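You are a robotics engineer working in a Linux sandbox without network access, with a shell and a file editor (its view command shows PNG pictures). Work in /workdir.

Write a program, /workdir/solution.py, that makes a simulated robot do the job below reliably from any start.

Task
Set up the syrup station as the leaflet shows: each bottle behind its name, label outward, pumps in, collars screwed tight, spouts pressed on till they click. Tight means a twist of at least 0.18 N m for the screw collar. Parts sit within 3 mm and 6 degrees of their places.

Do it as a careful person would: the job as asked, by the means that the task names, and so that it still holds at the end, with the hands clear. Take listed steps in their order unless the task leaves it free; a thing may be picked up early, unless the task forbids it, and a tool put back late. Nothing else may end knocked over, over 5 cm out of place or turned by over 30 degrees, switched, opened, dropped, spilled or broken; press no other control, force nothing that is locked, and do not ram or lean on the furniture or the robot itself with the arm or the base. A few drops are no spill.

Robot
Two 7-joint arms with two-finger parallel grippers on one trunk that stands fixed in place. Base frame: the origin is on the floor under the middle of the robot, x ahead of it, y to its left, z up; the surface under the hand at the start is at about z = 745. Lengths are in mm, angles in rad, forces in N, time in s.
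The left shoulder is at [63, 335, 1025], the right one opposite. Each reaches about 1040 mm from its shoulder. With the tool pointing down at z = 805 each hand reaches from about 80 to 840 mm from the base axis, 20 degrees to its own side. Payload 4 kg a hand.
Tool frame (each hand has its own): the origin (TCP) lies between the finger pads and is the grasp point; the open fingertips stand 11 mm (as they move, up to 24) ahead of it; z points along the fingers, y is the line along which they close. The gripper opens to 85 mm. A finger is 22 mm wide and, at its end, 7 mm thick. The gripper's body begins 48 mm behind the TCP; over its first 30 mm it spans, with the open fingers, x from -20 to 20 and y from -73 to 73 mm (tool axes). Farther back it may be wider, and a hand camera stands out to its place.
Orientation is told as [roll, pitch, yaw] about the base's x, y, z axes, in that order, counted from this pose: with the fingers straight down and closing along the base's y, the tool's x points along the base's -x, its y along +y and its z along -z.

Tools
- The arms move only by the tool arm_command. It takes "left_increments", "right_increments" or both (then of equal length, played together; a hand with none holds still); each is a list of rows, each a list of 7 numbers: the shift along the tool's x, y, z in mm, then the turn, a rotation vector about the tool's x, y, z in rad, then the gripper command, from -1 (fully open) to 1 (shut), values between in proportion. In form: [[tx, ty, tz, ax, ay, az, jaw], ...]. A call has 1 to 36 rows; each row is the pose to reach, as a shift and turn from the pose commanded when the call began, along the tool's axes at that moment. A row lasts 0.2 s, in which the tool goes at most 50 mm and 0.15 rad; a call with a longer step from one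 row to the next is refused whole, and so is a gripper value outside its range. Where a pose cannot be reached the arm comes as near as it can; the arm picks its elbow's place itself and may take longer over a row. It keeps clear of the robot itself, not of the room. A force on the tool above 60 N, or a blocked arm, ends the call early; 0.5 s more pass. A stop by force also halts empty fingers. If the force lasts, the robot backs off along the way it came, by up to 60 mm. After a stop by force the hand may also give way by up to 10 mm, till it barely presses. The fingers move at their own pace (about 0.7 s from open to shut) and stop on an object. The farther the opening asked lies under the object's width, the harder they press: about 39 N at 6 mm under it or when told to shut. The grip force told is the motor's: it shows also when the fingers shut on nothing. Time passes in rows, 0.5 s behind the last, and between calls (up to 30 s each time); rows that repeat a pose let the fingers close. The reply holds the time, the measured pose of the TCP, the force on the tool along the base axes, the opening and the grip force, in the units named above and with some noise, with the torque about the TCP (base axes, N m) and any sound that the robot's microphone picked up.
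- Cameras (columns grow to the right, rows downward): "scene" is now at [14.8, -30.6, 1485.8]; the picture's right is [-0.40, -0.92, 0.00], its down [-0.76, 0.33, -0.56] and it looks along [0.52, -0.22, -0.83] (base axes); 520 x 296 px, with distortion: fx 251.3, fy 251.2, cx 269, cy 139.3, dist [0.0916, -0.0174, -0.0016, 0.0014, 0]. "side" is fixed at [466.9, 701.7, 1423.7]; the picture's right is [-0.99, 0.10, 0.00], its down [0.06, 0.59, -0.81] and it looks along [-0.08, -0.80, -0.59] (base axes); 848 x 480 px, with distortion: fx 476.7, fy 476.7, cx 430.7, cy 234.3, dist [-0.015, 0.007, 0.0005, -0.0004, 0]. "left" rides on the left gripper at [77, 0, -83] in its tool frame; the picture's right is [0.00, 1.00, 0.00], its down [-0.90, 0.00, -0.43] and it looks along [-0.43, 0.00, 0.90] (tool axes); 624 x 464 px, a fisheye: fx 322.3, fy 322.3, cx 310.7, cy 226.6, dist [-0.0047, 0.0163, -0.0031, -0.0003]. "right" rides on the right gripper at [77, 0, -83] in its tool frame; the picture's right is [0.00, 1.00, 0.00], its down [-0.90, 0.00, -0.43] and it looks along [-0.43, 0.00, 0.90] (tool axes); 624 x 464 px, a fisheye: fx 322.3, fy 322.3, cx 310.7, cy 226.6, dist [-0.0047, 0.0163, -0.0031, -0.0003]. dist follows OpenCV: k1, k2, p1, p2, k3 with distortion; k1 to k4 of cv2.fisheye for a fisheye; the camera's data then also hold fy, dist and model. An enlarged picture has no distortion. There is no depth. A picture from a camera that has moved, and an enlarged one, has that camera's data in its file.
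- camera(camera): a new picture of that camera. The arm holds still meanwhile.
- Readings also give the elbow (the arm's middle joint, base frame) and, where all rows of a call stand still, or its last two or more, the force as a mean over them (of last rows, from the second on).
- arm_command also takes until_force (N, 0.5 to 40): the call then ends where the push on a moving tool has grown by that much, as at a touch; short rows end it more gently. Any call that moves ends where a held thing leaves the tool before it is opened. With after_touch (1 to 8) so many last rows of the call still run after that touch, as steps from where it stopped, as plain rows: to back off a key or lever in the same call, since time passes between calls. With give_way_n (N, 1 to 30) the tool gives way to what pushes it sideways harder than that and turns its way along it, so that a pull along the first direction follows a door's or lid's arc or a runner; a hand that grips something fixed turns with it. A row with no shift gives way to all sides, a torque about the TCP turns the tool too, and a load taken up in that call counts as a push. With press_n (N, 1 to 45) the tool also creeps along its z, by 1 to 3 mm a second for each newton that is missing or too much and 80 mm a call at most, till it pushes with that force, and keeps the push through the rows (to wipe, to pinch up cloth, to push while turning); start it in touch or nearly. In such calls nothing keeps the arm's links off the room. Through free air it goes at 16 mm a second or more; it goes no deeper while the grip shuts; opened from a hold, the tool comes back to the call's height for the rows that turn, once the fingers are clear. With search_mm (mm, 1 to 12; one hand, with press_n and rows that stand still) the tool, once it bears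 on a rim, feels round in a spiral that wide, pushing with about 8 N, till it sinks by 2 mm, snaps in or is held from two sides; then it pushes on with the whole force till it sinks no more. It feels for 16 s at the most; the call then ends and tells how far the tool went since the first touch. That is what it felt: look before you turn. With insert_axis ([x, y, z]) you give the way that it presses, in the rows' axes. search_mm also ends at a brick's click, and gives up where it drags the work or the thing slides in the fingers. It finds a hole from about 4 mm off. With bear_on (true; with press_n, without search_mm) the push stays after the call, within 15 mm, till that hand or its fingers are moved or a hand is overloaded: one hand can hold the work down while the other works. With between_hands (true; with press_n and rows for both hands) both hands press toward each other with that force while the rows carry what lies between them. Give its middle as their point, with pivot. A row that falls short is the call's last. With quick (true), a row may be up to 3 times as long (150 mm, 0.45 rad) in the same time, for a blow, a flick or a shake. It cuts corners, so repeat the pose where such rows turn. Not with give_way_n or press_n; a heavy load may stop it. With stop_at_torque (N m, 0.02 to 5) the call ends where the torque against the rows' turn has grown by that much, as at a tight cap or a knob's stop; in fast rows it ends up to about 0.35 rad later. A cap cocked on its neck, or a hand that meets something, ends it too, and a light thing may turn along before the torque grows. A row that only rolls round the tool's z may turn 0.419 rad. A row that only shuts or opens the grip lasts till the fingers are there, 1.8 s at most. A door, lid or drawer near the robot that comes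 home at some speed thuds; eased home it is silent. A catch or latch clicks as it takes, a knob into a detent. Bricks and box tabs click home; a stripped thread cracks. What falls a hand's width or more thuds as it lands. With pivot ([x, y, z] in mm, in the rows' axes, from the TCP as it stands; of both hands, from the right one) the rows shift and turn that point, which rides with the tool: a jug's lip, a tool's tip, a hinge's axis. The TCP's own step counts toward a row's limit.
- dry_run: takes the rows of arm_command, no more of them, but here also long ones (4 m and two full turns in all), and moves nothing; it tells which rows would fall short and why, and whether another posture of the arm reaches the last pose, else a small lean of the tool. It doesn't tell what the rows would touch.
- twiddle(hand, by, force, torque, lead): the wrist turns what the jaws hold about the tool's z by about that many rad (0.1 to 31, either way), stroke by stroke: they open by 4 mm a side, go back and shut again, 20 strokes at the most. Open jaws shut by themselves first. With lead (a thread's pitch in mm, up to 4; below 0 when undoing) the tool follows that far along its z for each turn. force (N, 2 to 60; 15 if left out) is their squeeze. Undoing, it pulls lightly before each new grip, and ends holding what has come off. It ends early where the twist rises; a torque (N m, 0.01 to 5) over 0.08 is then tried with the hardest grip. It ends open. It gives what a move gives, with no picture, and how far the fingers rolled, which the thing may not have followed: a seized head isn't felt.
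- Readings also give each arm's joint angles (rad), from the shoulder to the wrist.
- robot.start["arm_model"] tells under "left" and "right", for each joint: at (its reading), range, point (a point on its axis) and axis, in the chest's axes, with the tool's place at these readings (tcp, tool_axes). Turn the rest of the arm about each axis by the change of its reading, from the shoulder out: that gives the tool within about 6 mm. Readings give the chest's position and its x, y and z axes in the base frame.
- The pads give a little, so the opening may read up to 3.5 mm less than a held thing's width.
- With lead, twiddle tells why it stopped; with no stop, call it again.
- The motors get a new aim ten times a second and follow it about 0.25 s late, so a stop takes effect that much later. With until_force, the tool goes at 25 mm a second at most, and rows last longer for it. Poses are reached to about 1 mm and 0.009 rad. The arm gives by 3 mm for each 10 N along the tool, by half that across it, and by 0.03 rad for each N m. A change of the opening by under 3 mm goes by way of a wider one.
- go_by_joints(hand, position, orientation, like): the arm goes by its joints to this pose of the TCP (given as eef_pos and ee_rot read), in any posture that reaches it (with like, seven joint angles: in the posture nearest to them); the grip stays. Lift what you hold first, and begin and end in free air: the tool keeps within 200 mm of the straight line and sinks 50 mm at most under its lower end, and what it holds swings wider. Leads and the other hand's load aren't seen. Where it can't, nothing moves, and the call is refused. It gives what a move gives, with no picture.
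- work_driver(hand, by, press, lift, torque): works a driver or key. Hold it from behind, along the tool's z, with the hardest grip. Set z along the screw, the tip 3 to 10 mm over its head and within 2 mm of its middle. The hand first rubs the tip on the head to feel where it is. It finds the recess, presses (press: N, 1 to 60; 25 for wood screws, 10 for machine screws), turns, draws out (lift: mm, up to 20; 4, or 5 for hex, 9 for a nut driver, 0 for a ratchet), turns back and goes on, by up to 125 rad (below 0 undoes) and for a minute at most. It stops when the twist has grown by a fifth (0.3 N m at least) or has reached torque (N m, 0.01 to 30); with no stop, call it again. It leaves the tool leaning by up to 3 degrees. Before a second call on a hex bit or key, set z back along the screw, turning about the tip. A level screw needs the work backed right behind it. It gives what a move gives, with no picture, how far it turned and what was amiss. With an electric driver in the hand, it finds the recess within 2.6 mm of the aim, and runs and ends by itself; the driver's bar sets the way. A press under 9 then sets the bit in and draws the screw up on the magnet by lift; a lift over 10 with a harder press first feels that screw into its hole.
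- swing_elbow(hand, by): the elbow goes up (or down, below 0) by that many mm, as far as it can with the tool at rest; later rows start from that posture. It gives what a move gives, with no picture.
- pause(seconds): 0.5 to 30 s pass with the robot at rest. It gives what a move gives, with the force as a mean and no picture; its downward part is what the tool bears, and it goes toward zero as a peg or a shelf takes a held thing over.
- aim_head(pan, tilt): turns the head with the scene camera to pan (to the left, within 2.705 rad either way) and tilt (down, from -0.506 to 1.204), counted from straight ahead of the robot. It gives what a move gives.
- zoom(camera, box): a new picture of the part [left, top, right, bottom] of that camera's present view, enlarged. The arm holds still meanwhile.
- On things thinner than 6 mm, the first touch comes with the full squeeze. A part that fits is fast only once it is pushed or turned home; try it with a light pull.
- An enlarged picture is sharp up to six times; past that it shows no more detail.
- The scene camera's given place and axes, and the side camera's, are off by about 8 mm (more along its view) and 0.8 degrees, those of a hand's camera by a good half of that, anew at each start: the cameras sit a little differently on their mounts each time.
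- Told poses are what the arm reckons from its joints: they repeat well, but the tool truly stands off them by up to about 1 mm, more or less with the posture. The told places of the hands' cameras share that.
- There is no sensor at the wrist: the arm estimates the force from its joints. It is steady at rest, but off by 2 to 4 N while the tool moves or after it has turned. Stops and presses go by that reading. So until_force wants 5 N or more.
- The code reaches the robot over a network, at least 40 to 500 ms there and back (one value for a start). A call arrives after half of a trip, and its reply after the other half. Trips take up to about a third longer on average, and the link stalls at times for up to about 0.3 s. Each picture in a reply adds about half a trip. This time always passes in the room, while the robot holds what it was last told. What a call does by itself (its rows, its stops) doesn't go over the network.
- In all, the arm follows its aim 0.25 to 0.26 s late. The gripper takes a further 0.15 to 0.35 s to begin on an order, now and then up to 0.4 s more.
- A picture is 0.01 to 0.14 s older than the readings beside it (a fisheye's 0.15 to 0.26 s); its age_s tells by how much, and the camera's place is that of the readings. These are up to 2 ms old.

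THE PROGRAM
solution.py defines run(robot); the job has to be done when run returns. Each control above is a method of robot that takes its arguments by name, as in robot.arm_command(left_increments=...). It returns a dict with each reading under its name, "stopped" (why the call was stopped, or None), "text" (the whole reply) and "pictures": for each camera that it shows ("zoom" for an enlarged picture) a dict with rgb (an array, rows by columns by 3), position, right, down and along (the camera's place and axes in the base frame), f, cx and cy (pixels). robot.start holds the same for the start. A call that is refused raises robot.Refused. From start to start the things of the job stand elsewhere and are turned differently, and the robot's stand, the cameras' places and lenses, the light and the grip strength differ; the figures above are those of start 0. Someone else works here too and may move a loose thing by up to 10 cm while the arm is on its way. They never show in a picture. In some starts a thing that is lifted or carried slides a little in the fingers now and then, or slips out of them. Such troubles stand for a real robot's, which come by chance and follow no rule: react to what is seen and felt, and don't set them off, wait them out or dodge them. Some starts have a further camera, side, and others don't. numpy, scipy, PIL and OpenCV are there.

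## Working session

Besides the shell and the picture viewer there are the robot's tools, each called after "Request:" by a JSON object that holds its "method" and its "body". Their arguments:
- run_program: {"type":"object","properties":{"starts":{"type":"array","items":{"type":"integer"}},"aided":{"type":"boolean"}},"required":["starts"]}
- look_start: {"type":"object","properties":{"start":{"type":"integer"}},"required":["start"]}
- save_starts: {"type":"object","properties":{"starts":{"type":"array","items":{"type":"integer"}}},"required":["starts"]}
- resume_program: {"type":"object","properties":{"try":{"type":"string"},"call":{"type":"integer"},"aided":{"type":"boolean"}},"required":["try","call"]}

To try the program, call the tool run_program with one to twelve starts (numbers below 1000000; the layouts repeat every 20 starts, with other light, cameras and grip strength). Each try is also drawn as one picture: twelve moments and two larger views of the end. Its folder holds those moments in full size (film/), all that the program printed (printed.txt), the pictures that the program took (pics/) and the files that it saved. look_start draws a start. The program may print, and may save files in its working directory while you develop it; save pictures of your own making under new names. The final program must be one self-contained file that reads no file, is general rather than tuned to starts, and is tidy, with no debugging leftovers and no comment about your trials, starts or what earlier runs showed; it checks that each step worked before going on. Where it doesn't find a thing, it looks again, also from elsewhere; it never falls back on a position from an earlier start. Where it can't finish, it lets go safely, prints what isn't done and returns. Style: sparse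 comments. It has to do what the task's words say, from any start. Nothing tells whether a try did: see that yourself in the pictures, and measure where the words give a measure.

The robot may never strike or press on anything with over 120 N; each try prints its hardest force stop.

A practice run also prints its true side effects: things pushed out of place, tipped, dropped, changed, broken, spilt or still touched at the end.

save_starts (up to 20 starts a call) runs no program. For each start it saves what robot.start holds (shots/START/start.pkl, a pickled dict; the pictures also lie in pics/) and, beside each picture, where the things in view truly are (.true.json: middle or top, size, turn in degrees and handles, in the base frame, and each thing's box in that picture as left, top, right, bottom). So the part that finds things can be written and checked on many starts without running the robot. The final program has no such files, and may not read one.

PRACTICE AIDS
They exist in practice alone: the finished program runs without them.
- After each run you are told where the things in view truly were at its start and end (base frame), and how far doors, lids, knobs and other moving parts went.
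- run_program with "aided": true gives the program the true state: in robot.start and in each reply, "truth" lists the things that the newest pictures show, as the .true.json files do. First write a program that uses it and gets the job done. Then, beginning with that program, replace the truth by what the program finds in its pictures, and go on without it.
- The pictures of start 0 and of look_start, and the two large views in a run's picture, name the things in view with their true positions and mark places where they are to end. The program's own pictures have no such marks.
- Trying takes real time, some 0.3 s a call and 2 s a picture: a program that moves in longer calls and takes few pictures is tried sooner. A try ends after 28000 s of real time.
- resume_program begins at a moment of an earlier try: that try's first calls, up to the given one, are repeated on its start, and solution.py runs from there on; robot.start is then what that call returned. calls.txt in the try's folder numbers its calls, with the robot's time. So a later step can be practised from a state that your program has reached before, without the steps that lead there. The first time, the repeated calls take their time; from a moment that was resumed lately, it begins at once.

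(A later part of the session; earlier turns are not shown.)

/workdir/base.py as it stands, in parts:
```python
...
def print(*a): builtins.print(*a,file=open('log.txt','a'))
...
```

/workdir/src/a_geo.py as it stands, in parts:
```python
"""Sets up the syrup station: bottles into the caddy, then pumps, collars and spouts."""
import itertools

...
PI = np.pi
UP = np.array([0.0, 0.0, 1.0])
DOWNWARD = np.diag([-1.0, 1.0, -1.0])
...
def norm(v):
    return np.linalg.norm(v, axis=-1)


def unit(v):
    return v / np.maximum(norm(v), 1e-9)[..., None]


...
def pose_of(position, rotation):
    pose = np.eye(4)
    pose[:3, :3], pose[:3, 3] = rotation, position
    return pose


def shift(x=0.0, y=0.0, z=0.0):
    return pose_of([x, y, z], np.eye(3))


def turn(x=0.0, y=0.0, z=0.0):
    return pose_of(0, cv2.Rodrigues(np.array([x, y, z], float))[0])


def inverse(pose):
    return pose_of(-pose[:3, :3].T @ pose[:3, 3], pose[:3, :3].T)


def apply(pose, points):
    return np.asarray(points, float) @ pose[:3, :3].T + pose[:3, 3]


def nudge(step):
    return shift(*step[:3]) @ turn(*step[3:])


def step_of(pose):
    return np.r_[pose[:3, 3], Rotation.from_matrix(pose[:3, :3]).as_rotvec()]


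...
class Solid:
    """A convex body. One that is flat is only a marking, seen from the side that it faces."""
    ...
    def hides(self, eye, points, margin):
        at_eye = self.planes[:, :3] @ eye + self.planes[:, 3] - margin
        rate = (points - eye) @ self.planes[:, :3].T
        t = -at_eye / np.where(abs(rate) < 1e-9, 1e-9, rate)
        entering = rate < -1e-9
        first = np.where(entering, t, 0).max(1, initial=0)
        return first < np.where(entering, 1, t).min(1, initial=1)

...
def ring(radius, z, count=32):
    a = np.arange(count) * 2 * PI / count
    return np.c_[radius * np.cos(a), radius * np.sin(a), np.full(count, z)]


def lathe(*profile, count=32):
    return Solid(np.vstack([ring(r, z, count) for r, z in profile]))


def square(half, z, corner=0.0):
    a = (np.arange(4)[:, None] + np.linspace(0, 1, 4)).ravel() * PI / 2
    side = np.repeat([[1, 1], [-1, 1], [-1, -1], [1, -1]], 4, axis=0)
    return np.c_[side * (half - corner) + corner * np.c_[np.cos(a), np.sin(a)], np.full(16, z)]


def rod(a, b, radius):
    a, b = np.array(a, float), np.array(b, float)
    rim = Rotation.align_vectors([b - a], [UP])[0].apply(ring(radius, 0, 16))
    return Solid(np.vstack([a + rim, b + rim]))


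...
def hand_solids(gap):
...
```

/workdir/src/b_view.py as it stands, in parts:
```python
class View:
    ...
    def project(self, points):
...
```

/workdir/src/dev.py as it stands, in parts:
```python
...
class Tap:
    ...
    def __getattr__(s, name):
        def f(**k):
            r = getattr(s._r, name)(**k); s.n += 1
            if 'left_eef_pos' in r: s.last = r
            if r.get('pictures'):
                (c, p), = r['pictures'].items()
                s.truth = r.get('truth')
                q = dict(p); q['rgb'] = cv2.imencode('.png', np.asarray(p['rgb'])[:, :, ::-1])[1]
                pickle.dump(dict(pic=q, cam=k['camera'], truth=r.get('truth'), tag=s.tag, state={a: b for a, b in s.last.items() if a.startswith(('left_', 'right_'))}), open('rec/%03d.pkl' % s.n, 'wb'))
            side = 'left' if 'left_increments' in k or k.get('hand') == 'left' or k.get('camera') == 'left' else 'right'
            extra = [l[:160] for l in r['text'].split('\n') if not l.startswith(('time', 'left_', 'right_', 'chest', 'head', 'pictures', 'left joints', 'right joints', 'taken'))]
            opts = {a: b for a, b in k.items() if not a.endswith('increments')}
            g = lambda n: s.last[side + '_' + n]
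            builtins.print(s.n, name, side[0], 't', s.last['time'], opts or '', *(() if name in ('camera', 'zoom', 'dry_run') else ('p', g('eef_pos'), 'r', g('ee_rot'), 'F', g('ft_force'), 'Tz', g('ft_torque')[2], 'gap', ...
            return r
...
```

```bash
cd /workdir; cut -c1-220 runs/009_start16/log.txt | sed -E 's/np.float64\(([-0-9]*\.[0-9]{2})[0-9]*\)/\1/g; s/(\.[0-9]{2})[0-9]+/\1/g' | paste - - | cut -c1-220; grep -h "\['" runs/009*/calls.log | sed 's/.*\[\x27//' | cut -c1-150 | sort | uniq -c
```

```text
right go [ 330. -400. 1050.] 0.00 -4.88 (435.39, 1.29, 1.63)	    [-0.32 -0.05 -0.05  1.9  -0.01  1.29 -1.47] [  37.2 -328.  1445. ]
left go [547.85 123.88 983.72] -0.00 0.36 (447.53, 0.49, 0.74)	    [ 0.07  0.32 -0.41  1.86  0.25  0.5   2.16] [ 188.9  327.  1424.9]
left go [615.45  98.12 964.57] 0.36 1.96 (653.60, 1.40, 2.37)	    [0.4  0.77 0.   0.97 0.   1.4  0.78] [ 331.9  222.  1327.1]
left go [564.08  82.31 955.16] 1.96 3.56 (539.32, 0.86, 4.04)	    [ 0.7   0.52  0.38  1.53 -0.25  0.89 -0.69] [ 223.2  198.9 1389.9]
left go [636.15 364.63 985.  ] -2.71 -2.33 (637.10, 1.39, 3.89)	    [ 0.16  0.72  0.49  1.06 -0.32  1.43 -0.54] [ 336.1  289.9 1340. ]
left go [524.7  249.84 985.  ] -2.33 -5.48 (544.28, 1.20, 0.97)	    [ 0.01  0.45 -0.24  1.49  0.11  1.21  2.08] [ 242.   332.7 1403.9]
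left go [660. 280. 935.] 0.79 1.36 (641.61, 1.32, 1.45)	    [ 0.04  0.79 -0.09  1.03  0.07  1.33  1.66] [ 359.1  322.9 1320.1]
left go [ 330.  400. 1050.] 1.36 1.4 (435.06, 1.29, 1.16)	    [-0.27 -0.06 -0.01  1.91  0.    1.29  2.  ] [  35.2  328.9 1445. ]
right go [543.9   31.48 984.03] 1.40 1.42 (514.39, 0.57, 0.75)	    [ 0.46  0.46 -0.28  1.62  0.26  0.59 -2.57] [ 228.9 -253.  1402. ]
right go [593.29  72.45 964.02] 1.42 3.02 (702.07, 1.53, 2.37)	    [ 0.49  1.   -0.61  0.62  0.52  1.57 -0.95] [ 374.  -170.9 1255.8]
right go [589.16  25.46 955.85] 3.02 4.62 (610.15, 1.01, 4.03)	    [ 0.15  0.86 -0.96  1.19  0.78  1.18  0.43] [ 373.1 -290.  1303.1]
right go [ 566.01 -165.35 1018.57] -1.65 -3.14 (614.72, 1.40, 2.81)	    [-0.04  0.65 -0.71  1.17  0.41  1.45 -0.61] [ 310.9 -347.9 1362.1]
right go [ 495. -163.  850.] -3.14 -3.14 (487.75, 0.82, 2.76)	    [-0.04  0.69 -0.63  1.71  0.51  0.9  -0.81] [ 325.9 -346.  1351. ]
right go [ 580. -163.  850.] -3.14 -4.28 (565.01, 0.98, 1.68)	    [ 0.11  0.78 -0.35  1.41  0.29  1.01 -1.67] [ 352.9 -302.2 1326. ]
right go [ 675. -175.  975.] 1.99 1.57 (687.41, 1.53, 1.31)	    [ 0.16  0.88 -0.25  0.74  0.19  1.54 -1.9 ] [ 379.9 -282.1 1294.2]
      3 1.47 times; it has an f, cx and cy of its own']
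      1 1.48 times; it has an f, cx and cy of its own']
      1 1.50 times; it has an f, cx and cy of its own']
      1 1.53 times; it has an f, cx and cy of its own']
      1 1.55 times; it has an f, cx and cy of its own']
      2 1.56 times; it has an f, cx and cy of its own']
      6 1.57 times; it has an f, cx and cy of its own']
      1 1.58 times; it has an f, cx and cy of its own']
      1 1.61 times; it has an f, cx and cy of its own']
      3 1.62 times; it has an f, cx and cy of its own']
      1 1.63 times; it has an f, cx and cy of its own']
      1 1.64 times; it has an f, cx and cy of its own']
      3 1.65 times; it has an f, cx and cy of its own']
      1 1.69 times; it has an f, cx and cy of its own']
      2 1.70 times; it has an f, cx and cy of its own']
      2 1.71 times; it has an f, cx and cy of its own']
      1 1.72 times; it has an f, cx and cy of its own']
      2 1.73 times; it has an f, cx and cy of its own']
      1 1.74 times; it has an f, cx and cy of its own']
      4 1.75 times; it has an f, cx and cy of its own']
      1 1.77 times; it has an f, cx and cy of its own']
      2 1.80 times; it has an f, cx and cy of its own']
      1 1.81 times; it has an f, cx and cy of its own']
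      2 1.82 times; it has an f, cx and cy of its own']
      3 1.83 times; it has an f, cx and cy of its own']
      2 1.84 times; it has an f, cx and cy of its own']
      1 1.86 times; it has an f, cx and cy of its own']
      2 1.87 times; it has an f, cx and cy of its own']
      2 1.88 times; it has an f, cx and cy of its own']
      1 1.90 times; it has an f, cx and cy of its own']
      1 1.94 times; it has an f, cx and cy of its own']
      1 1.95 times; it has an f, cx and cy of its own']
      1 1.96 times; it has an f, cx and cy of its own']
      1 1.98 times; it has an f, cx and cy of its own']
      1 1.99 times; it has an f, cx and cy of its own']
      3 2.00 times; it has an f, cx and cy of its own']
      4 2.01 times; it has an f, cx and cy of its own']
      2 2.02 times; it has an f, cx and cy of its own']
      1 2.03 times; it has an f, cx and cy of its own']
      1 2.05 times; it has an f, cx and cy of its own']
      1 2.13 times; it has an f, cx and cy of its own']
      1 2.14 times; it has an f, cx and cy of its own']
      1 2.16 times; it has an f, cx and cy of its own']
      1 2.19 times; it has an f, cx and cy of its own']
      1 2.25 times; it has an f, cx and cy of its own']
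      1 2.36 times; it has an f, cx and cy of its own']
      1 2.39 times; it has an f, cx and cy of its own']
      1 2.42 times; it has an f, cx and cy of its own']
      1 2.64 times; it has an f, cx and cy of its own']
      2 2.75 times; it has an f, cx and cy of its own']
      1 2.77 times; it has an f, cx and cy of its own']
      3 2.80 times; it has an f, cx and cy of its own']
      1 2.86 times; it has an f, cx and cy of its own']
      2 3.38 times; it has an f, cx and cy of its own']
      1 3.39 times; it has an f, cx and cy of its own']
      5 3.40 times; it has an f, cx and cy of its own']
      1 3.42 times; it has an f, cx and cy of its own']
      6 3.60 times; it has an f, cx and cy of its own']
      1 3.62 times; it has an f, cx and cy of its own']
      1 3.63 times; it has an f, cx and cy of its own']
      2 4.82 times; it has an f, cx and cy of its own']
      4 4.85 times; it has an f, cx and cy of its own']
      2 4.86 times; it has an f, cx and cy of its own']
      3 right hand out of reach, approached as far as the arm can: row 1']
```

```bash
cd /workdir && sed -i "s/'right joints', 'taken'))\]/'right joints', 'taken')) and 'cy of its own' not in l]/" src/dev.py && cat > dl.py <<'E'
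import pickle,glob,cv2,numpy as np
np.set_printoptions(suppress=True,precision=2,linewidth=200)
def load(run,tag=None,cam=None):
    out=[]
    for f in sorted(glob.glob(f'/workdir/runs/{run}/rec/*.pkl')):
        d=pickle.load(open(f,'rb'))
        if tag is not None and d['tag']!=tag: continue
        if cam and d['cam']!=cam: continue
        d['pic']['rgb']=cv2.imdecode(d['pic']['rgb'],1)[:,:,::-1].copy(); d['n']=int(f[-7:-4]); d['run']=run
        out.append(d)
    return out
def sheet(ims,cols,size,name='/workdir/v/m.png',labels=None):
    ims=[cv2.resize(np.ascontiguousarray(np.clip(i,0,255).astype(np.uint8)),(size,int(size*i.shape[0]/i.shape[1])),interpolation=cv2.INTER_AREA) for i in ims]
    ims=[np.dstack([i]*3) if i.ndim==2 else i for i in ims]
    h=max(i.shape[0] for i in ims); W=np.zeros((h*((len(ims)+cols-1)//cols),size*cols,3),np.uint8)
    for k,i in enumerate(ims):
        if labels: cv2.putText(i,str(labels[k]),(2,12),0,.42,(255,255,0),1)
        W[k//cols*h:k//cols*h+i.shape[0],k%cols*size:k%cols*size+size]=i
    cv2.imwrite(name,W[:,:,::-1])
E
python3 -c "
from dl import *
ims=[];lab=[]
for r in ('009_start5','009_start17'):
    for d in load(r):
        if d['tag'] and 'raw' not in d['tag']: ims.append(d['pic']['rgb']); lab.append((d['tag'],d['pic']['f']))
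sheet(ims,7,280,labels=lab)"
```

```text
(no output)
```

View /workdir/v/m.png

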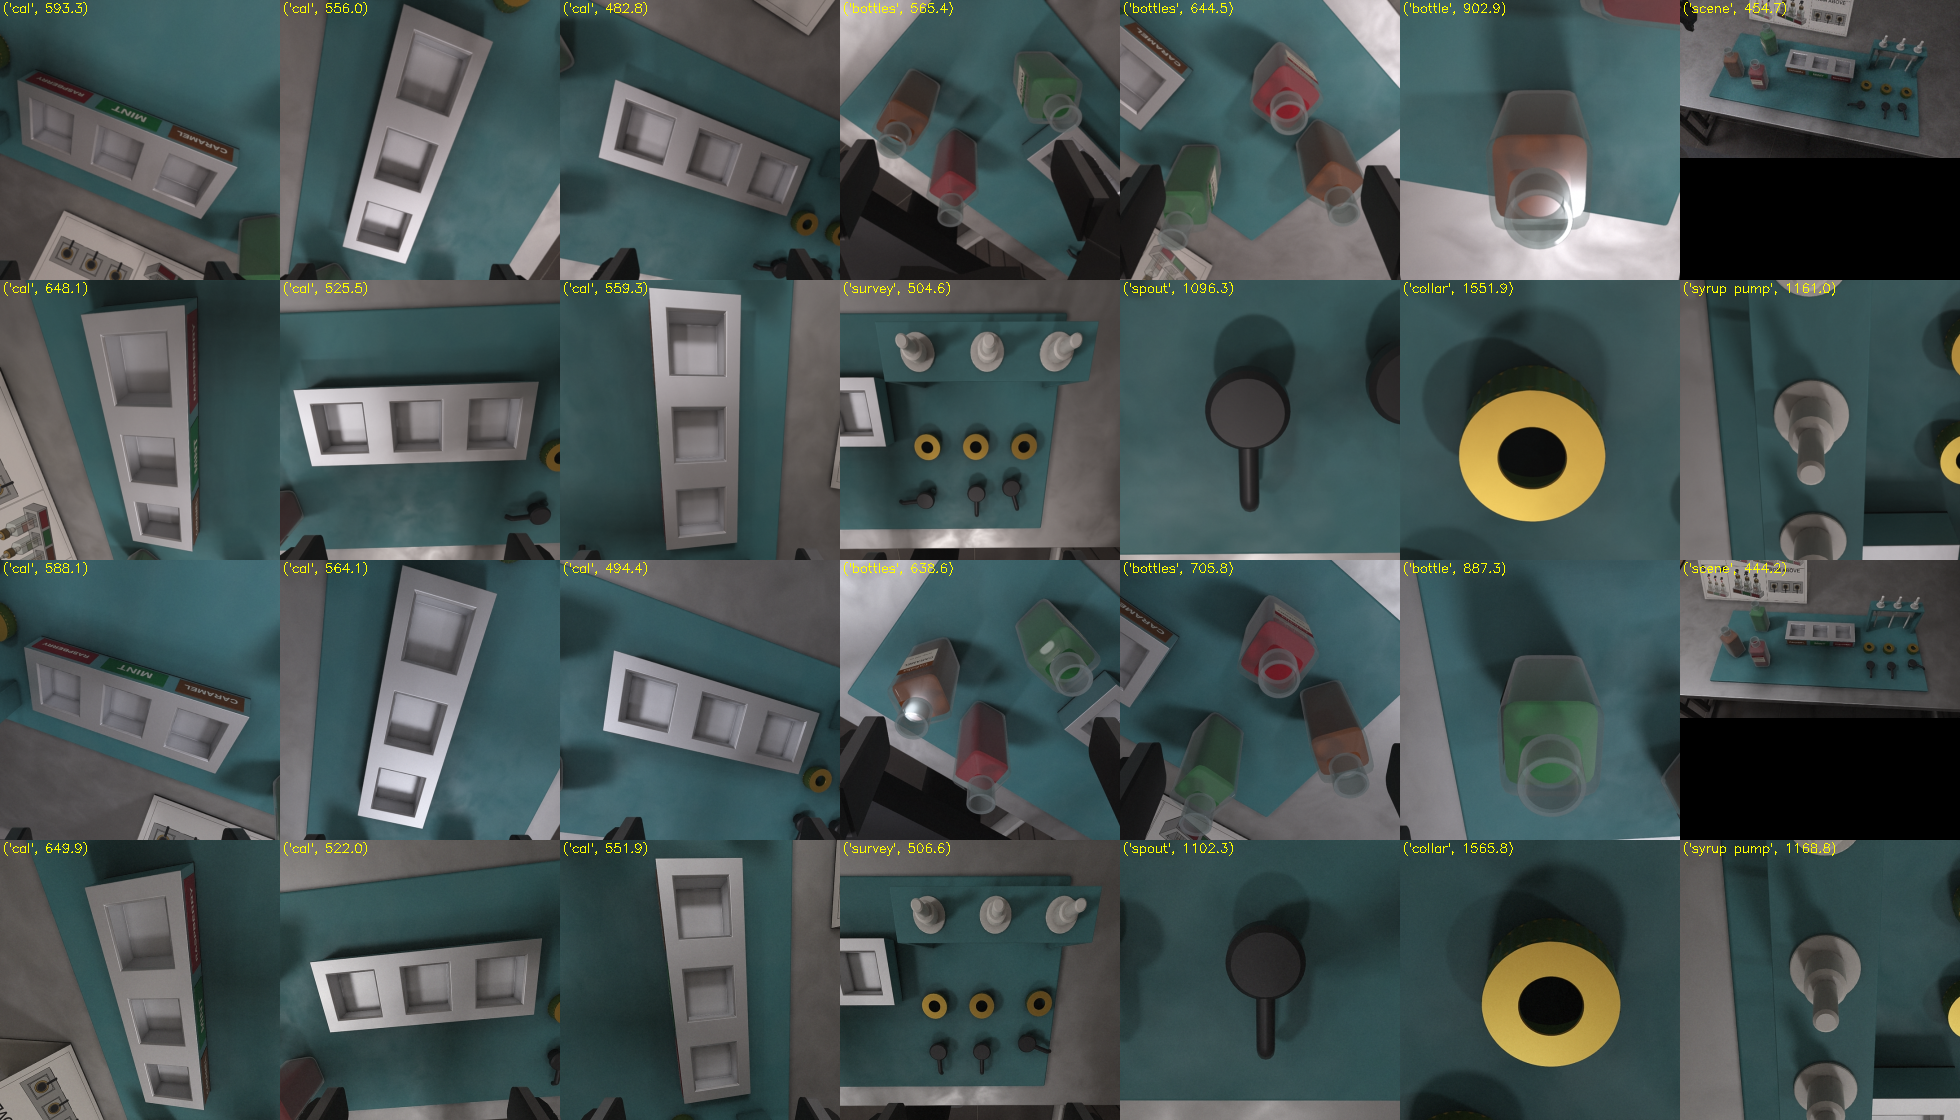

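```bash
cd /workdir && cat >> src/b_view.py <<'E'

    def scale(self, point):
        """Pixels to the mm at a point."""
        return norm(self.project(point + self.pose[:3, 0]) - self.project(point))

    def sees(self, points, margin=1.5):
        pixels = self.project(points)
        seen = (pixels > 3).all(1) & (pixels < self.size - 4).all(1)
        seen &= unit(points - self.eye) @ self.pose[:3, 2] > 0.5
        for pose, solids in self.blockers:
            seen &= ~hidden(solids, apply(inverse(pose), self.eye), apply(inverse(pose), points), margin)
        return seen

    @cached_property
    def colour(self):
        """Brightness, red less green, and blue less green."""
        rgb = cv2.GaussianBlur(self.rgb / np.float32(self.white), (0, 0), 1.0)
        rgb *= 85 / (np.median(rgb[::4, ::4].mean(2)) + 1)
        light = rgb.mean(2)
        hue = (rgb[..., [0, 2]] - rgb[..., [1]]) / (light[..., None] + 10)
        return np.dstack([light / 120, hue])

    def tint(self, test):
        if test not in self.maps:
            self.maps[test] = np.float32(test(*np.moveaxis(self.colour, 2, 0)))
        return self.maps[test]

    def grain(self, blur):
        """The way that edges run, as a double angle."""
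        if blur not in self.maps:
            smooth = cv2.GaussianBlur(self.colour, (0, 0), 0.6 * blur)
            dy, dx = (d * blur for d in np.gradient(smooth, axis=(0, 1)))
            xx, yy, xy = (dx * dx).sum(2), (dy * dy).sum(2), (dx * dy).sum(2)
            field = np.dstack([xx - yy, 2 * xy]) / (xx + yy + 0.03 ** 2)[..., None]
            self.maps[blur] = cv2.GaussianBlur(field, (0, 0), 0.5 * blur)
        return self.maps[blur]

    def edges(self, pixels, normals, reach):
        """For each pixel, how far along its normal the likeliest edge lies, and its strength."""
        along = np.arange(-np.ceil(reach) - 1, np.ceil(reach) + 1.1, 0.5)
        profile = sample(self.colour, pixels[:, None] + along[:, None] * normals[:, None])
        strength = norm(profile[:, 2:] - profile[:, :-2])
        before, here, after = strength[:, :-2], strength[:, 1:-1], strength[:, 2:]
        peaks = np.sqrt(here) * (here >= before) * (here >= after)
        best = np.arange(len(pixels)), (peaks * np.exp(-0.5 * (along[2:-2] / reach) ** 2)).argmax(1)
        bend = np.minimum(before[best] - 2 * here[best] + after[best], -1e-6)
        between = np.clip((before[best] - after[best]) / (4 * bend), -0.25, 0.25)
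        return along[2:-2][best[1]] + between, peaks[best] ** 2


def sample(image, pixels):
    return cv2.remap(image, np.float32(pixels), None, cv2.INTER_LINEAR, borderMode=cv2.BORDER_REPLICATE)


def hidden(solids, eye, points, margin):
    result = np.zeros(len(points), bool)
    rays = unit(points - eye)
    for solid in solids:
        near = norm(np.cross(rays, solid.middle - eye)) < solid.radius + margin
        if solid.faces is None and near.any():
            result[near] |= solid.hides(eye, points[near], margin)
    return result


def outline(solids, pose, view, spacing=1.5):
    """The points of a thing at which a view shows edges, with their normals in the picture."""
    eye = apply(inverse(pose), view.eye)
    points, normals = [np.zeros((0, 3))], [np.zeros((0, 2))]
    for solid in solids:
        if solid.faces is not None and unit(eye - solid.middle) @ solid.faces < 0.1:
            continue
        pixels = view.project(apply(pose, solid.corners))
        hull = cv2.convexHull(np.float32(pixels), returnPoints=False)[:, 0]
        a, b = hull, np.roll(hull, -1)
        sides = solid.corners[b] - solid.corners[a]
        lengths = norm(np.cross(sides, unit(eye - solid.middle)))
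        ends = np.cumsum(lengths)
        at = np.arange(spacing / 2, ends[-1], spacing)
        k = np.searchsorted(ends, at)
        points.append(solid.corners[b[k]] - sides[k] * ((ends[k] - at) / lengths[k])[:, None])
        normals.append(unit(pixels[b[k]] - pixels[a[k]])[:, ::-1] * [1, -1])
    points, normals = np.vstack(points), np.vstack(normals)
    seen = view.sees(apply(pose, points)) & ~hidden(solids, eye, points, -0.15)
    return points[seen], normals[seen]


def matches(solids, pose, view, reach):
    points, normals = outline(solids, pose, view)
    if len(points) < 8:
        return None
    pixels, scale = view.project(apply(pose, points)), view.scale(apply(pose, points.mean(0)))
    offset, strength = view.edges(pixels, normals, max(2.0, reach * scale))
    return points, pixels + offset[:, None] * normals, normals / scale, ramp(strength, 0.01, 0.04)


def misses(match, pose, view):
    points, found, normals, weight = match
    return ((view.project(apply(pose, points)) - found) * normals).sum(1) * weight


def refine(solids, pose, views, slack, reaches=(2.5, 1.5, 0.8, 0.6)):
    """Fits a pose to the edges. The rows of slack are the steps (base axes) that it may take."""
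    def moved(x):
        step = x @ slack
        return pose_of(pose[:3, 3] + step[:3], turn(*step[3:])[:3, :3] @ pose[:3, :3])

    x = np.zeros(len(slack))
    for reach in reaches:
        found = [(match, view) for view in views if (match := matches(solids, moved(x), view, reach))]
        x = least_squares(lambda x: np.concatenate([0.5 * x] + [misses(m, moved(x), v) for m, v in found]),
                          x, loss="cauchy", f_scale=reach / 3, max_nfev=8).x
    return moved(x)


def support(solids, pose, views):
    """The share of a thing's visible outline on which the pictures have an edge."""
    hits, count = 0.0, 10
    for view in views:
        points, normals = outline(solids, pose, view)
        if len(points):
            near = max(1.0, 0.4 * view.scale(apply(pose, points.mean(0))))
            offset, strength = view.edges(view.project(apply(pose, points)), normals, 3 * near)
            hits += (ramp(abs(offset), 1.4 * near, 0.7 * near) * ramp(strength, 0.01, 0.025)).sum()
            count += len(points)
    return hits / count


def search(solids, tint, poses, offsets, views, grain=1.2):
    """Tries each pose at all the offsets; gives (score, pose) for each, the best first."""
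    results = []
    for pose in poses:
        total, count = np.zeros(len(offsets)), 10
        for view in views:
            points, normals = outline(solids, pose, view, 2.5 * grain)
            if len(points) < 5:
                continue
            world = apply(pose, points)
            blur = max(1, round(grain * view.scale(world.mean(0))))
            pixels = view.project(world)
            slopes = np.array([view.project(world + axis) - pixels for axis in np.eye(3)])
            pixels = np.float32(pixels + np.tensordot(offsets, slopes, 1))
            nx, ny = normals.T
            total += np.tensordot(sample(view.grain(blur), pixels), np.c_[nx * nx - ny * ny, 2 * nx * ny])
            for side in (-1, 1):
                total -= side * sample(view.tint(tint), pixels + np.float32(side * 1.5 * blur * normals)).sum(1)
            count += len(points)
        results.append((total.max() / count, shift(*offsets[total.argmax()]) @ pose))
    return sorted(results, key=lambda result: -result[0])


def grid(step, *halves):
    axes = [np.arange(-(half // step), half // step + 1) * step for half in halves]
    return np.stack(np.meshgrid(*axes, indexing="ij"), -1).reshape(-1, len(halves))


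def calibrate(views, caddy, fix, trust):
    """Fits the camera's place on its mount and the caddy's pose to several views at once."""
    def unpack(x):
        new = fix @ nudge(x[:6] * [8, 8, 8, 0.015, 0.015, 0.015])
        for view in views:
            view.pose = view.told @ new
        return caddy @ shift(*x[6:9] * trust) @ turn(z=0.01 * trust * x[9]), new

    x = np.zeros(10)
    unpack(x)
    guesses = [search(CADDY_TOP, is_plain, [caddy @ turn(z=a) for a in (-0.06, -0.03, 0, 0.03, 0.06)],
                      grid(3, 36, 36, 12), [view], 3.0)[0][1] for view in views]
    for reach in (4.0, 2.5, 1.2, 1.0):
        found = [(match, view) for guess, view in zip(guesses, views)
                 if (match := matches(CADDY_TOP[:1], guess, view, reach))]

        def errors(x):
            pose = unpack(x)[0]
            return np.concatenate([0.3 * x] + [misses(match, pose, view) for match, view in found])

        x = least_squares(errors, x, loss="soft_l1" if reach > 2 else "cauchy", f_scale=reach / 3).x
        guesses = [unpack(x)[0]] * len(views)
    return unpack(x)
E
sed -i 's/^import itertools/import itertools\nfrom functools import cached_property/' src/a_geo.py
cat > src/a_parts.py <<'E'


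def ramp(value, zero, one):
    return np.clip((value - zero) / (one - zero), 0, 1)


# Colour tests take the three channels of View.colour.

def is_teal(light, red, blue):
    return ramp(red, -0.15, -0.35) * ramp(blue, -0.25, -0.12)


def is_plain(light, red, blue):
    return ramp(abs(red), 0.3, 0.15) * ramp(abs(blue), 0.3, 0.15)


def is_white(light, red, blue):
    return is_plain(light, red, blue) * ramp(light, 0.35, 0.7)


def is_black(light, red, blue):
    return is_plain(light, red, blue) * ramp(light, 0.95, 0.65)


def is_gold(light, red, blue):
    return ramp(blue, -0.25, -0.45) * ramp(red, -0.3, 0.0)


CADDY_TOP = [Solid([(x, y, 36) for x in (-40, 40) for y in (-120, 120)], UP)] + [
    Solid(square(27, 36) + [0, y, 0], UP) for y in (-80, 0, 80)]
E
cat > t1.py <<'E'
from dl import *
import time,sys
for f in ('a_geo','a_parts','b_view','c_arm'): exec(compile(open(f'src/{f}.py').read(),f'src/{f}.py','exec'))
def tool(d):
    s=d['state']; c=d['cam']
    return pose_of(s[c+'_eef_pos'],Rotation.from_euler('xyz',s[c+'_ee_rot']).as_matrix()@DOWNWARD)
def mkview(d,fix=np.eye(4),white=np.ones(3)):
    return View(d['pic'],fix,[(tool(d),hand_solids(d['state'][d['cam']+'_finger_gap']))] if d['cam'] in('left','right') else [],white)
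def draw(v,items,im=None,gain=1.5):
    im=np.clip(v.rgb*gain,0,255).astype(np.uint8).copy() if im is None else im
    for solids,pose in items:
        p,n=outline(solids,pose,v)
        for q in v.project(apply(pose,p)): cv2.circle(im,(int(q[0]*16),int(q[1]*16)),10,(255,0,255),-1,cv2.LINE_AA,4)
    return im
RUNS=['009_start%d'%s for s in (1,5,8,9,15,16,17,19)]
if __name__=='__main__':
    FIX={}
    for r in RUNS:
        for cam in ('left','right'):
            D=load(r,'cal',cam); V=[mkview(d) for d in D]
            c=[t for t in D[0]['truth'] if 'caddy' in t['name']][0]['centre']
            true=shift(c[0],c[1],757)@turn(z=PI); t=time.time()
            cad,fix=calibrate(V,true@shift(9,-8,3)@turn(z=.02),np.eye(4),20)
            res=[np.std(misses(matches(CADDY_TOP[:1],cad,v,1),cad,v)) for v in V]
            pts=np.array([[x,y,36] for x in(-33,0,33) for y in(-113,-40,40,113)])
            w=np.array([np.median(sample(v.rgb,v.project(apply(cad,pts))[None])[0],0) for v in V]); w/=w.mean(1,keepdims=True)
            print(r,cam[0],step_of(inverse(true)@cad)[[0,1,2,5]]*[1,1,1,57],step_of(fix)*[1,1,1,57,57,57],np.array(res),np.array([support(CADDY_TOP[:1],cad,[v]) for v in V]),w.mean(0),round(time.time()-t,1))
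            FIX[r,cam]=(fix,w.mean(0),cad)
    pickle.dump(FIX,open('fix.pkl','wb'))
E
python3 t1.py
```

```text
009_start1 l [ 0.59 -1.22 -0.58  0.32] [-7.76 -0.54  6.5  -0.03 -0.04  0.11] [0.11 0.2  0.07] [0.97 0.89 0.98] [1.02 1.   0.98] 0.7
009_start1 r [-1.04 -0.98  1.01  0.02] [ 1.99  6.07 -7.98 -0.07  0.38  0.48] [0.09 0.13 0.09] [0.97 0.97 0.98] [1.   1.01 1.  ] 0.6
009_start5 l [-1.28 -1.45  0.39  0.34] [ 2.44  3.   -4.37  0.15 -0.12 -0.4 ] [0.08 0.13 0.13] [0.98 0.97 0.97] [1.04 0.98 0.98] 0.6
009_start5 r [0.17 0.34 0.06 0.08] [ 3.23 -0.11  5.51  0.38  0.13  0.51] [0.06 0.1  0.08] [0.97 0.98 0.98] [1.03 0.98 0.99] 0.6
009_start8 l [-0.29 -0.17  0.67  0.39] [ 4.45  1.48 -2.68  0.44 -0.03 -0.68] [0.13 0.12 0.1 ] [0.96 0.97 0.98] [1.01 0.98 1.01] 0.6
009_start8 r [ 0.39 -0.17  0.47 -0.25] [-1.7  -0.58 -4.06  0.39  0.29  0.34] [0.07 0.12 0.07] [0.97 0.98 0.98] [0.96 0.99 1.06] 0.5
009_start9 l [0.28 0.08 0.31 0.13] [-1.27  5.66 -4.78 -0.04  0.17  0.36] [0.08 0.09 0.09] [0.98 0.97 0.98] [1.09 1.   0.92] 0.6
009_start9 r [ 0.83 -0.68  0.27 -0.5 ] [-2.26  1.08 -1.32  0.02 -0.26  0.01] [0.07 0.08 0.09] [0.97 0.98 0.98] [1.07 1.   0.93] 0.6
009_start15 l [ 1.06 -0.15  1.29 -0.04] [-0.63  2.13 -5.57  0.13 -0.09 -0.21] [0.1  0.15 0.11] [0.98 0.97 0.98] [0.98 0.98 1.04] 0.6
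009_start15 r [ 0.57 -1.43 -2.32  0.96] [-3.88  1.31 -6.15 -1.24  0.56 -0.77] [0.08 0.1  0.15] [0.97 0.98 0.97] [1.   0.98 1.01] 0.7
009_start16 l [ 0.85  0.63  0.36 -0.42] [ 0.88  2.52 -2.37  0.14  0.33 -0.02] [0.08 0.09 0.09] [0.98 0.98 0.98] [1.06 1.   0.94] 0.6
009_start16 r [-0.15 -0.41  0.1  -0.03] [-0.17 -0.49 -3.88  0.08  0.58  0.17] [0.06 0.1  0.08] [0.97 0.98 0.98] [1.06 1.   0.94] 0.6
009_start17 l [ 0.2  -0.79  0.05  0.16] [-2.7  -0.21 -2.45  0.41 -0.53 -0.21] [0.1  0.07 0.1 ] [0.97 0.98 0.98] [1.   0.98 1.02] 0.7
009_start17 r [-0.21 -0.82  1.64  0.69] [-2.2   1.2  -6.87 -0.05  0.22 -0.4 ] [0.07 0.11 0.12] [0.97 0.98 0.98] [1.02 0.99 0.98] 0.7
009_start19 l [-0.76 -0.96 -0.62 -0.06] [ 3.66  4.08 -2.27  0.64  0.02 -0.2 ] [0.12 0.14 0.12] [0.97 0.97 0.98] [1.   0.98 1.02] 0.6
009_start19 r [-0.12 -0.33 -0.07 -0.38] [-1.28  4.25 -0.94  0.19 -0.05  0.22] [0.08 0.11 0.11] [0.98 0.98 0.98] [1.04 0.98 0.98] 0.7
```

```bash
cd /workdir && python3 - <<'E'
s=open('src/b_view.py').read()
a=s.index('def calibrate')
s=s[:a]+'''def calibrate(views, caddy, mount):
    """Fits a camera's true place on its mount and the caddy's pose to several views at once."""
    def unpack(x):
        fix = nudge(x[:6] * [5, 5, 7, 0.008, 0.008, 0.008])
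        for view, sag in zip(views, x[10:].reshape(-1, 6) * ARM_ERROR):
            view.pose = view.told @ inverse(mount) @ nudge(sag) @ mount @ fix
        return caddy @ shift(*x[6:9] * 30) @ turn(z=0.1 * x[9]), fix

    def errors(x):
        pose = unpack(x)[0]
        return np.concatenate([0.1 * x] + [0.3 * misses(match, pose, view) for match, view in found])

    found = []
    for view in views:
        turned = [caddy @ turn(z=angle) for angle in np.linspace(-0.09, 0.09, 7)]
        guess = search(CADDY_TOP, is_plain, turned, grid(4, 36, 36, 12), [view], 3.0)[0][1]
        guess = refine(CADDY_TOP[:1], guess, [view], np.diag([9, 9, 9, 0.01, 0.01, 0.05]), (4, 2.5, 1.2))
        if support(CADDY_TOP[:1], guess, [view]) > 0.65:
            found.append((matches(CADDY_TOP[:1], guess, view, 1.0), view))
    if len(found) < 3:
        return None
    x = least_squares(errors, np.zeros(10 + 6 * len(views))).x
    return unpack(least_squares(errors, x, loss="soft_l1", f_scale=0.15).x)
'''
open('src/b_view.py','w').write(s)
E
echo 'ARM_ERROR = np.array([0.5, 0.5, 0.5, 0.0015, 0.0015, 0.003])' >> src/a_parts.py
sed -i 's/np.eye(4),20)/inverse(tool(D[0]))@V[0].told)/' t1.py; python3 t1.py | cut -c1-100
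```

```text
009_start1 l [ 0.68 -1.32 -0.11  0.05] [-7.81 -0.04  6.23  0.05 -0.09  0.34] [0.07 0.08 0.07] [0.98 
009_start1 r [-0.6  -1.19  0.69  0.08] [ 2.42  4.63 -7.98 -0.32  0.32  0.38] [0.06 0.09 0.07] [0.98 
009_start5 l [-0.98 -1.82 -0.17  0.41] [ 2.41  2.41 -4.05  0.03 -0.08 -0.45] [0.08 0.08 0.12] [0.98 
009_start5 r [0.66 0.15 1.22 0.09] [3.46 0.6  4.57 0.37 0.07 0.45] [0.06 0.08 0.06] [0.97 0.98 0.98]
009_start8 l [-0.03 -0.46  0.27  0.16] [ 4.92  1.06 -2.41  0.35 -0.17 -0.49] [0.07 0.08 0.08] [0.98 
009_start8 r [ 0.86 -0.17  0.95  0.01] [-1.79 -1.66 -4.77  0.14  0.37  0.1 ] [0.06 0.09 0.07] [0.97 
009_start9 l [ 2.29 -1.03 -2.6   2.52] [-2.39  7.89 -1.02  0.29  1.31 -1.76] [0.25 0.07 0.07] [0.87 
009_start9 r [ 0.88 -0.63 -0.33 -0.39] [-2.24 -0.31 -0.99 -0.19 -0.23 -0.08] [0.07 0.07 0.08] [0.97 
009_start15 l [ 1.19 -0.3   1.22 -0.45] [ 0.54  2.85 -5.46  0.25 -0.38  0.1 ] [0.07 0.09 0.07] [0.98
009_start15 r [ 0.67 -1.56 -2.34 -0.05] [-1.84  3.37 -5.76 -0.86 -0.08  0.04] [0.07 0.08 0.07] [0.97
009_start16 l [ 1.1   0.53  0.76 -0.38] [ 1.44  2.6  -2.66  0.11  0.25 -0.08] [0.06 0.08 0.07] [0.98
009_start16 r [ 0.19 -0.43  0.52 -0.12] [ 0.58 -0.82 -4.33 -0.04  0.41  0.2 ] [0.06 0.08 0.07] [0.97
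009_start17 l [ 0.65 -1.    0.87  0.05] [-2.18  0.29 -3.1   0.4  -0.62 -0.13] [0.06 0.08 0.07] [0.98
009_start17 r [ 0.42 -0.91  2.45  0.24] [-0.62  2.19 -7.52  0.05 -0.18 -0.09] [0.06 0.09 0.08] [0.97
009_start19 l [-0.43 -1.18 -0.41  0.16] [ 3.93  3.6  -2.42  0.52  0.06 -0.41] [0.07 0.07 0.07] [0.98
009_start19 r [-0.02 -0.41 -1.38 -0.35] [-1.41  1.75 -0.16 -0.18 -0.02  0.2 ] [0.07 0.08 0.08] [0.98
```

```bash
cd /workdir && cat >> src/a_parts.py <<'E'

LIQUID = Solid(np.vstack([square(22, z, 5) for z in (3, 88)]))
BOTTLE = [Solid(np.vstack([square(24, 0, 6), square(24, 96, 6), ring(14, 110, 16)])), lathe((14, 110), (14, 130))]
PUMP = [lathe((13, 0), (13, 2)), lathe((7.5, 2), (7.5, 18), (5.5, 20)), lathe((4, 20), (4, 41), (3, 42)),
        lathe((9.3, 0), (9.3, -34), (3, -40), count=16), lathe((3, -40), (3, -118), count=12)]
COLLAR = [lathe((18, 0), (18, 17), (17.3, 18)), Solid(ring(8.3, 18), UP), Solid(ring(17.3, 18), UP)]
SPOUT = [lathe((14, 14), (14, 20), (12, 22)), lathe((9, 0), (9, 14)), Solid(ring(12, 22), UP),
         rod((10, 0, 18), (34, 0, 17), 3.2), rod((34, 0, 17), (42.5, 0, 10), 3.2)]
E
cat > t2.py <<'E'
from t1 import *
FIX=pickle.load(open('fix.pkl','rb'))
FREE=np.diag([5,5,5,.05,.05,.2])
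def old(n,cam): return View(pickle.load(open(f'runs/004_start1/{n}.pkl','rb')),FIX['009_start1',cam][0])
def P(x,y,z,yaw): return shift(x,y,z)@turn(z=np.radians(yaw-90))
if __name__=='__main__':
    ims=[]
    for n,p in (('spout',P(455,-382,757,83)@shift(-15.5)),('spout2',P(445,-295,757,-90)@shift(-15.5)),('spout3',P(445,-295,757,-90)@shift(-15.5))):
        v=old(n,'right'); q=refine(SPOUT,p,[v],FREE); print(step_of(inverse(p)@q)); ims.append(draw(v,[(SPOUT,q)],gain=2.5))
    v=old('collar','right'); p=P(530,-363,757,0); q=refine(COLLAR,p,[v],FREE); print(step_of(inverse(p)@q)); ims.append(draw(v,[(COLLAR,q)]))
    for n in ('bottle','bottle3'):
        v=old(n,'left'); p=P(465,65,757,-85); q=refine(BOTTLE,p,[v],FREE/3); print(step_of(inverse(p)@q)); ims.append(draw(v,[(BOTTLE,q),([LIQUID,Solid(square(22,88,5),UP)],q)]))
    sheet(ims,3,624)
E
python3 t2.py
```

```text
[ 0.71  0.75  1.99  0.   -0.02 -0.01]
[ 0.77 -0.1   1.85  0.01 -0.    0.01]
[ 0.96 -1.94  1.46 -0.03  0.01 -0.01]
[-0.66  1.62  0.95  0.03  0.   -0.02]
[-4.53  0.78  0.88  0.01  0.06 -0.01]
[-2.88 -1.02 -1.1   0.01  0.02 -0.  ]
```

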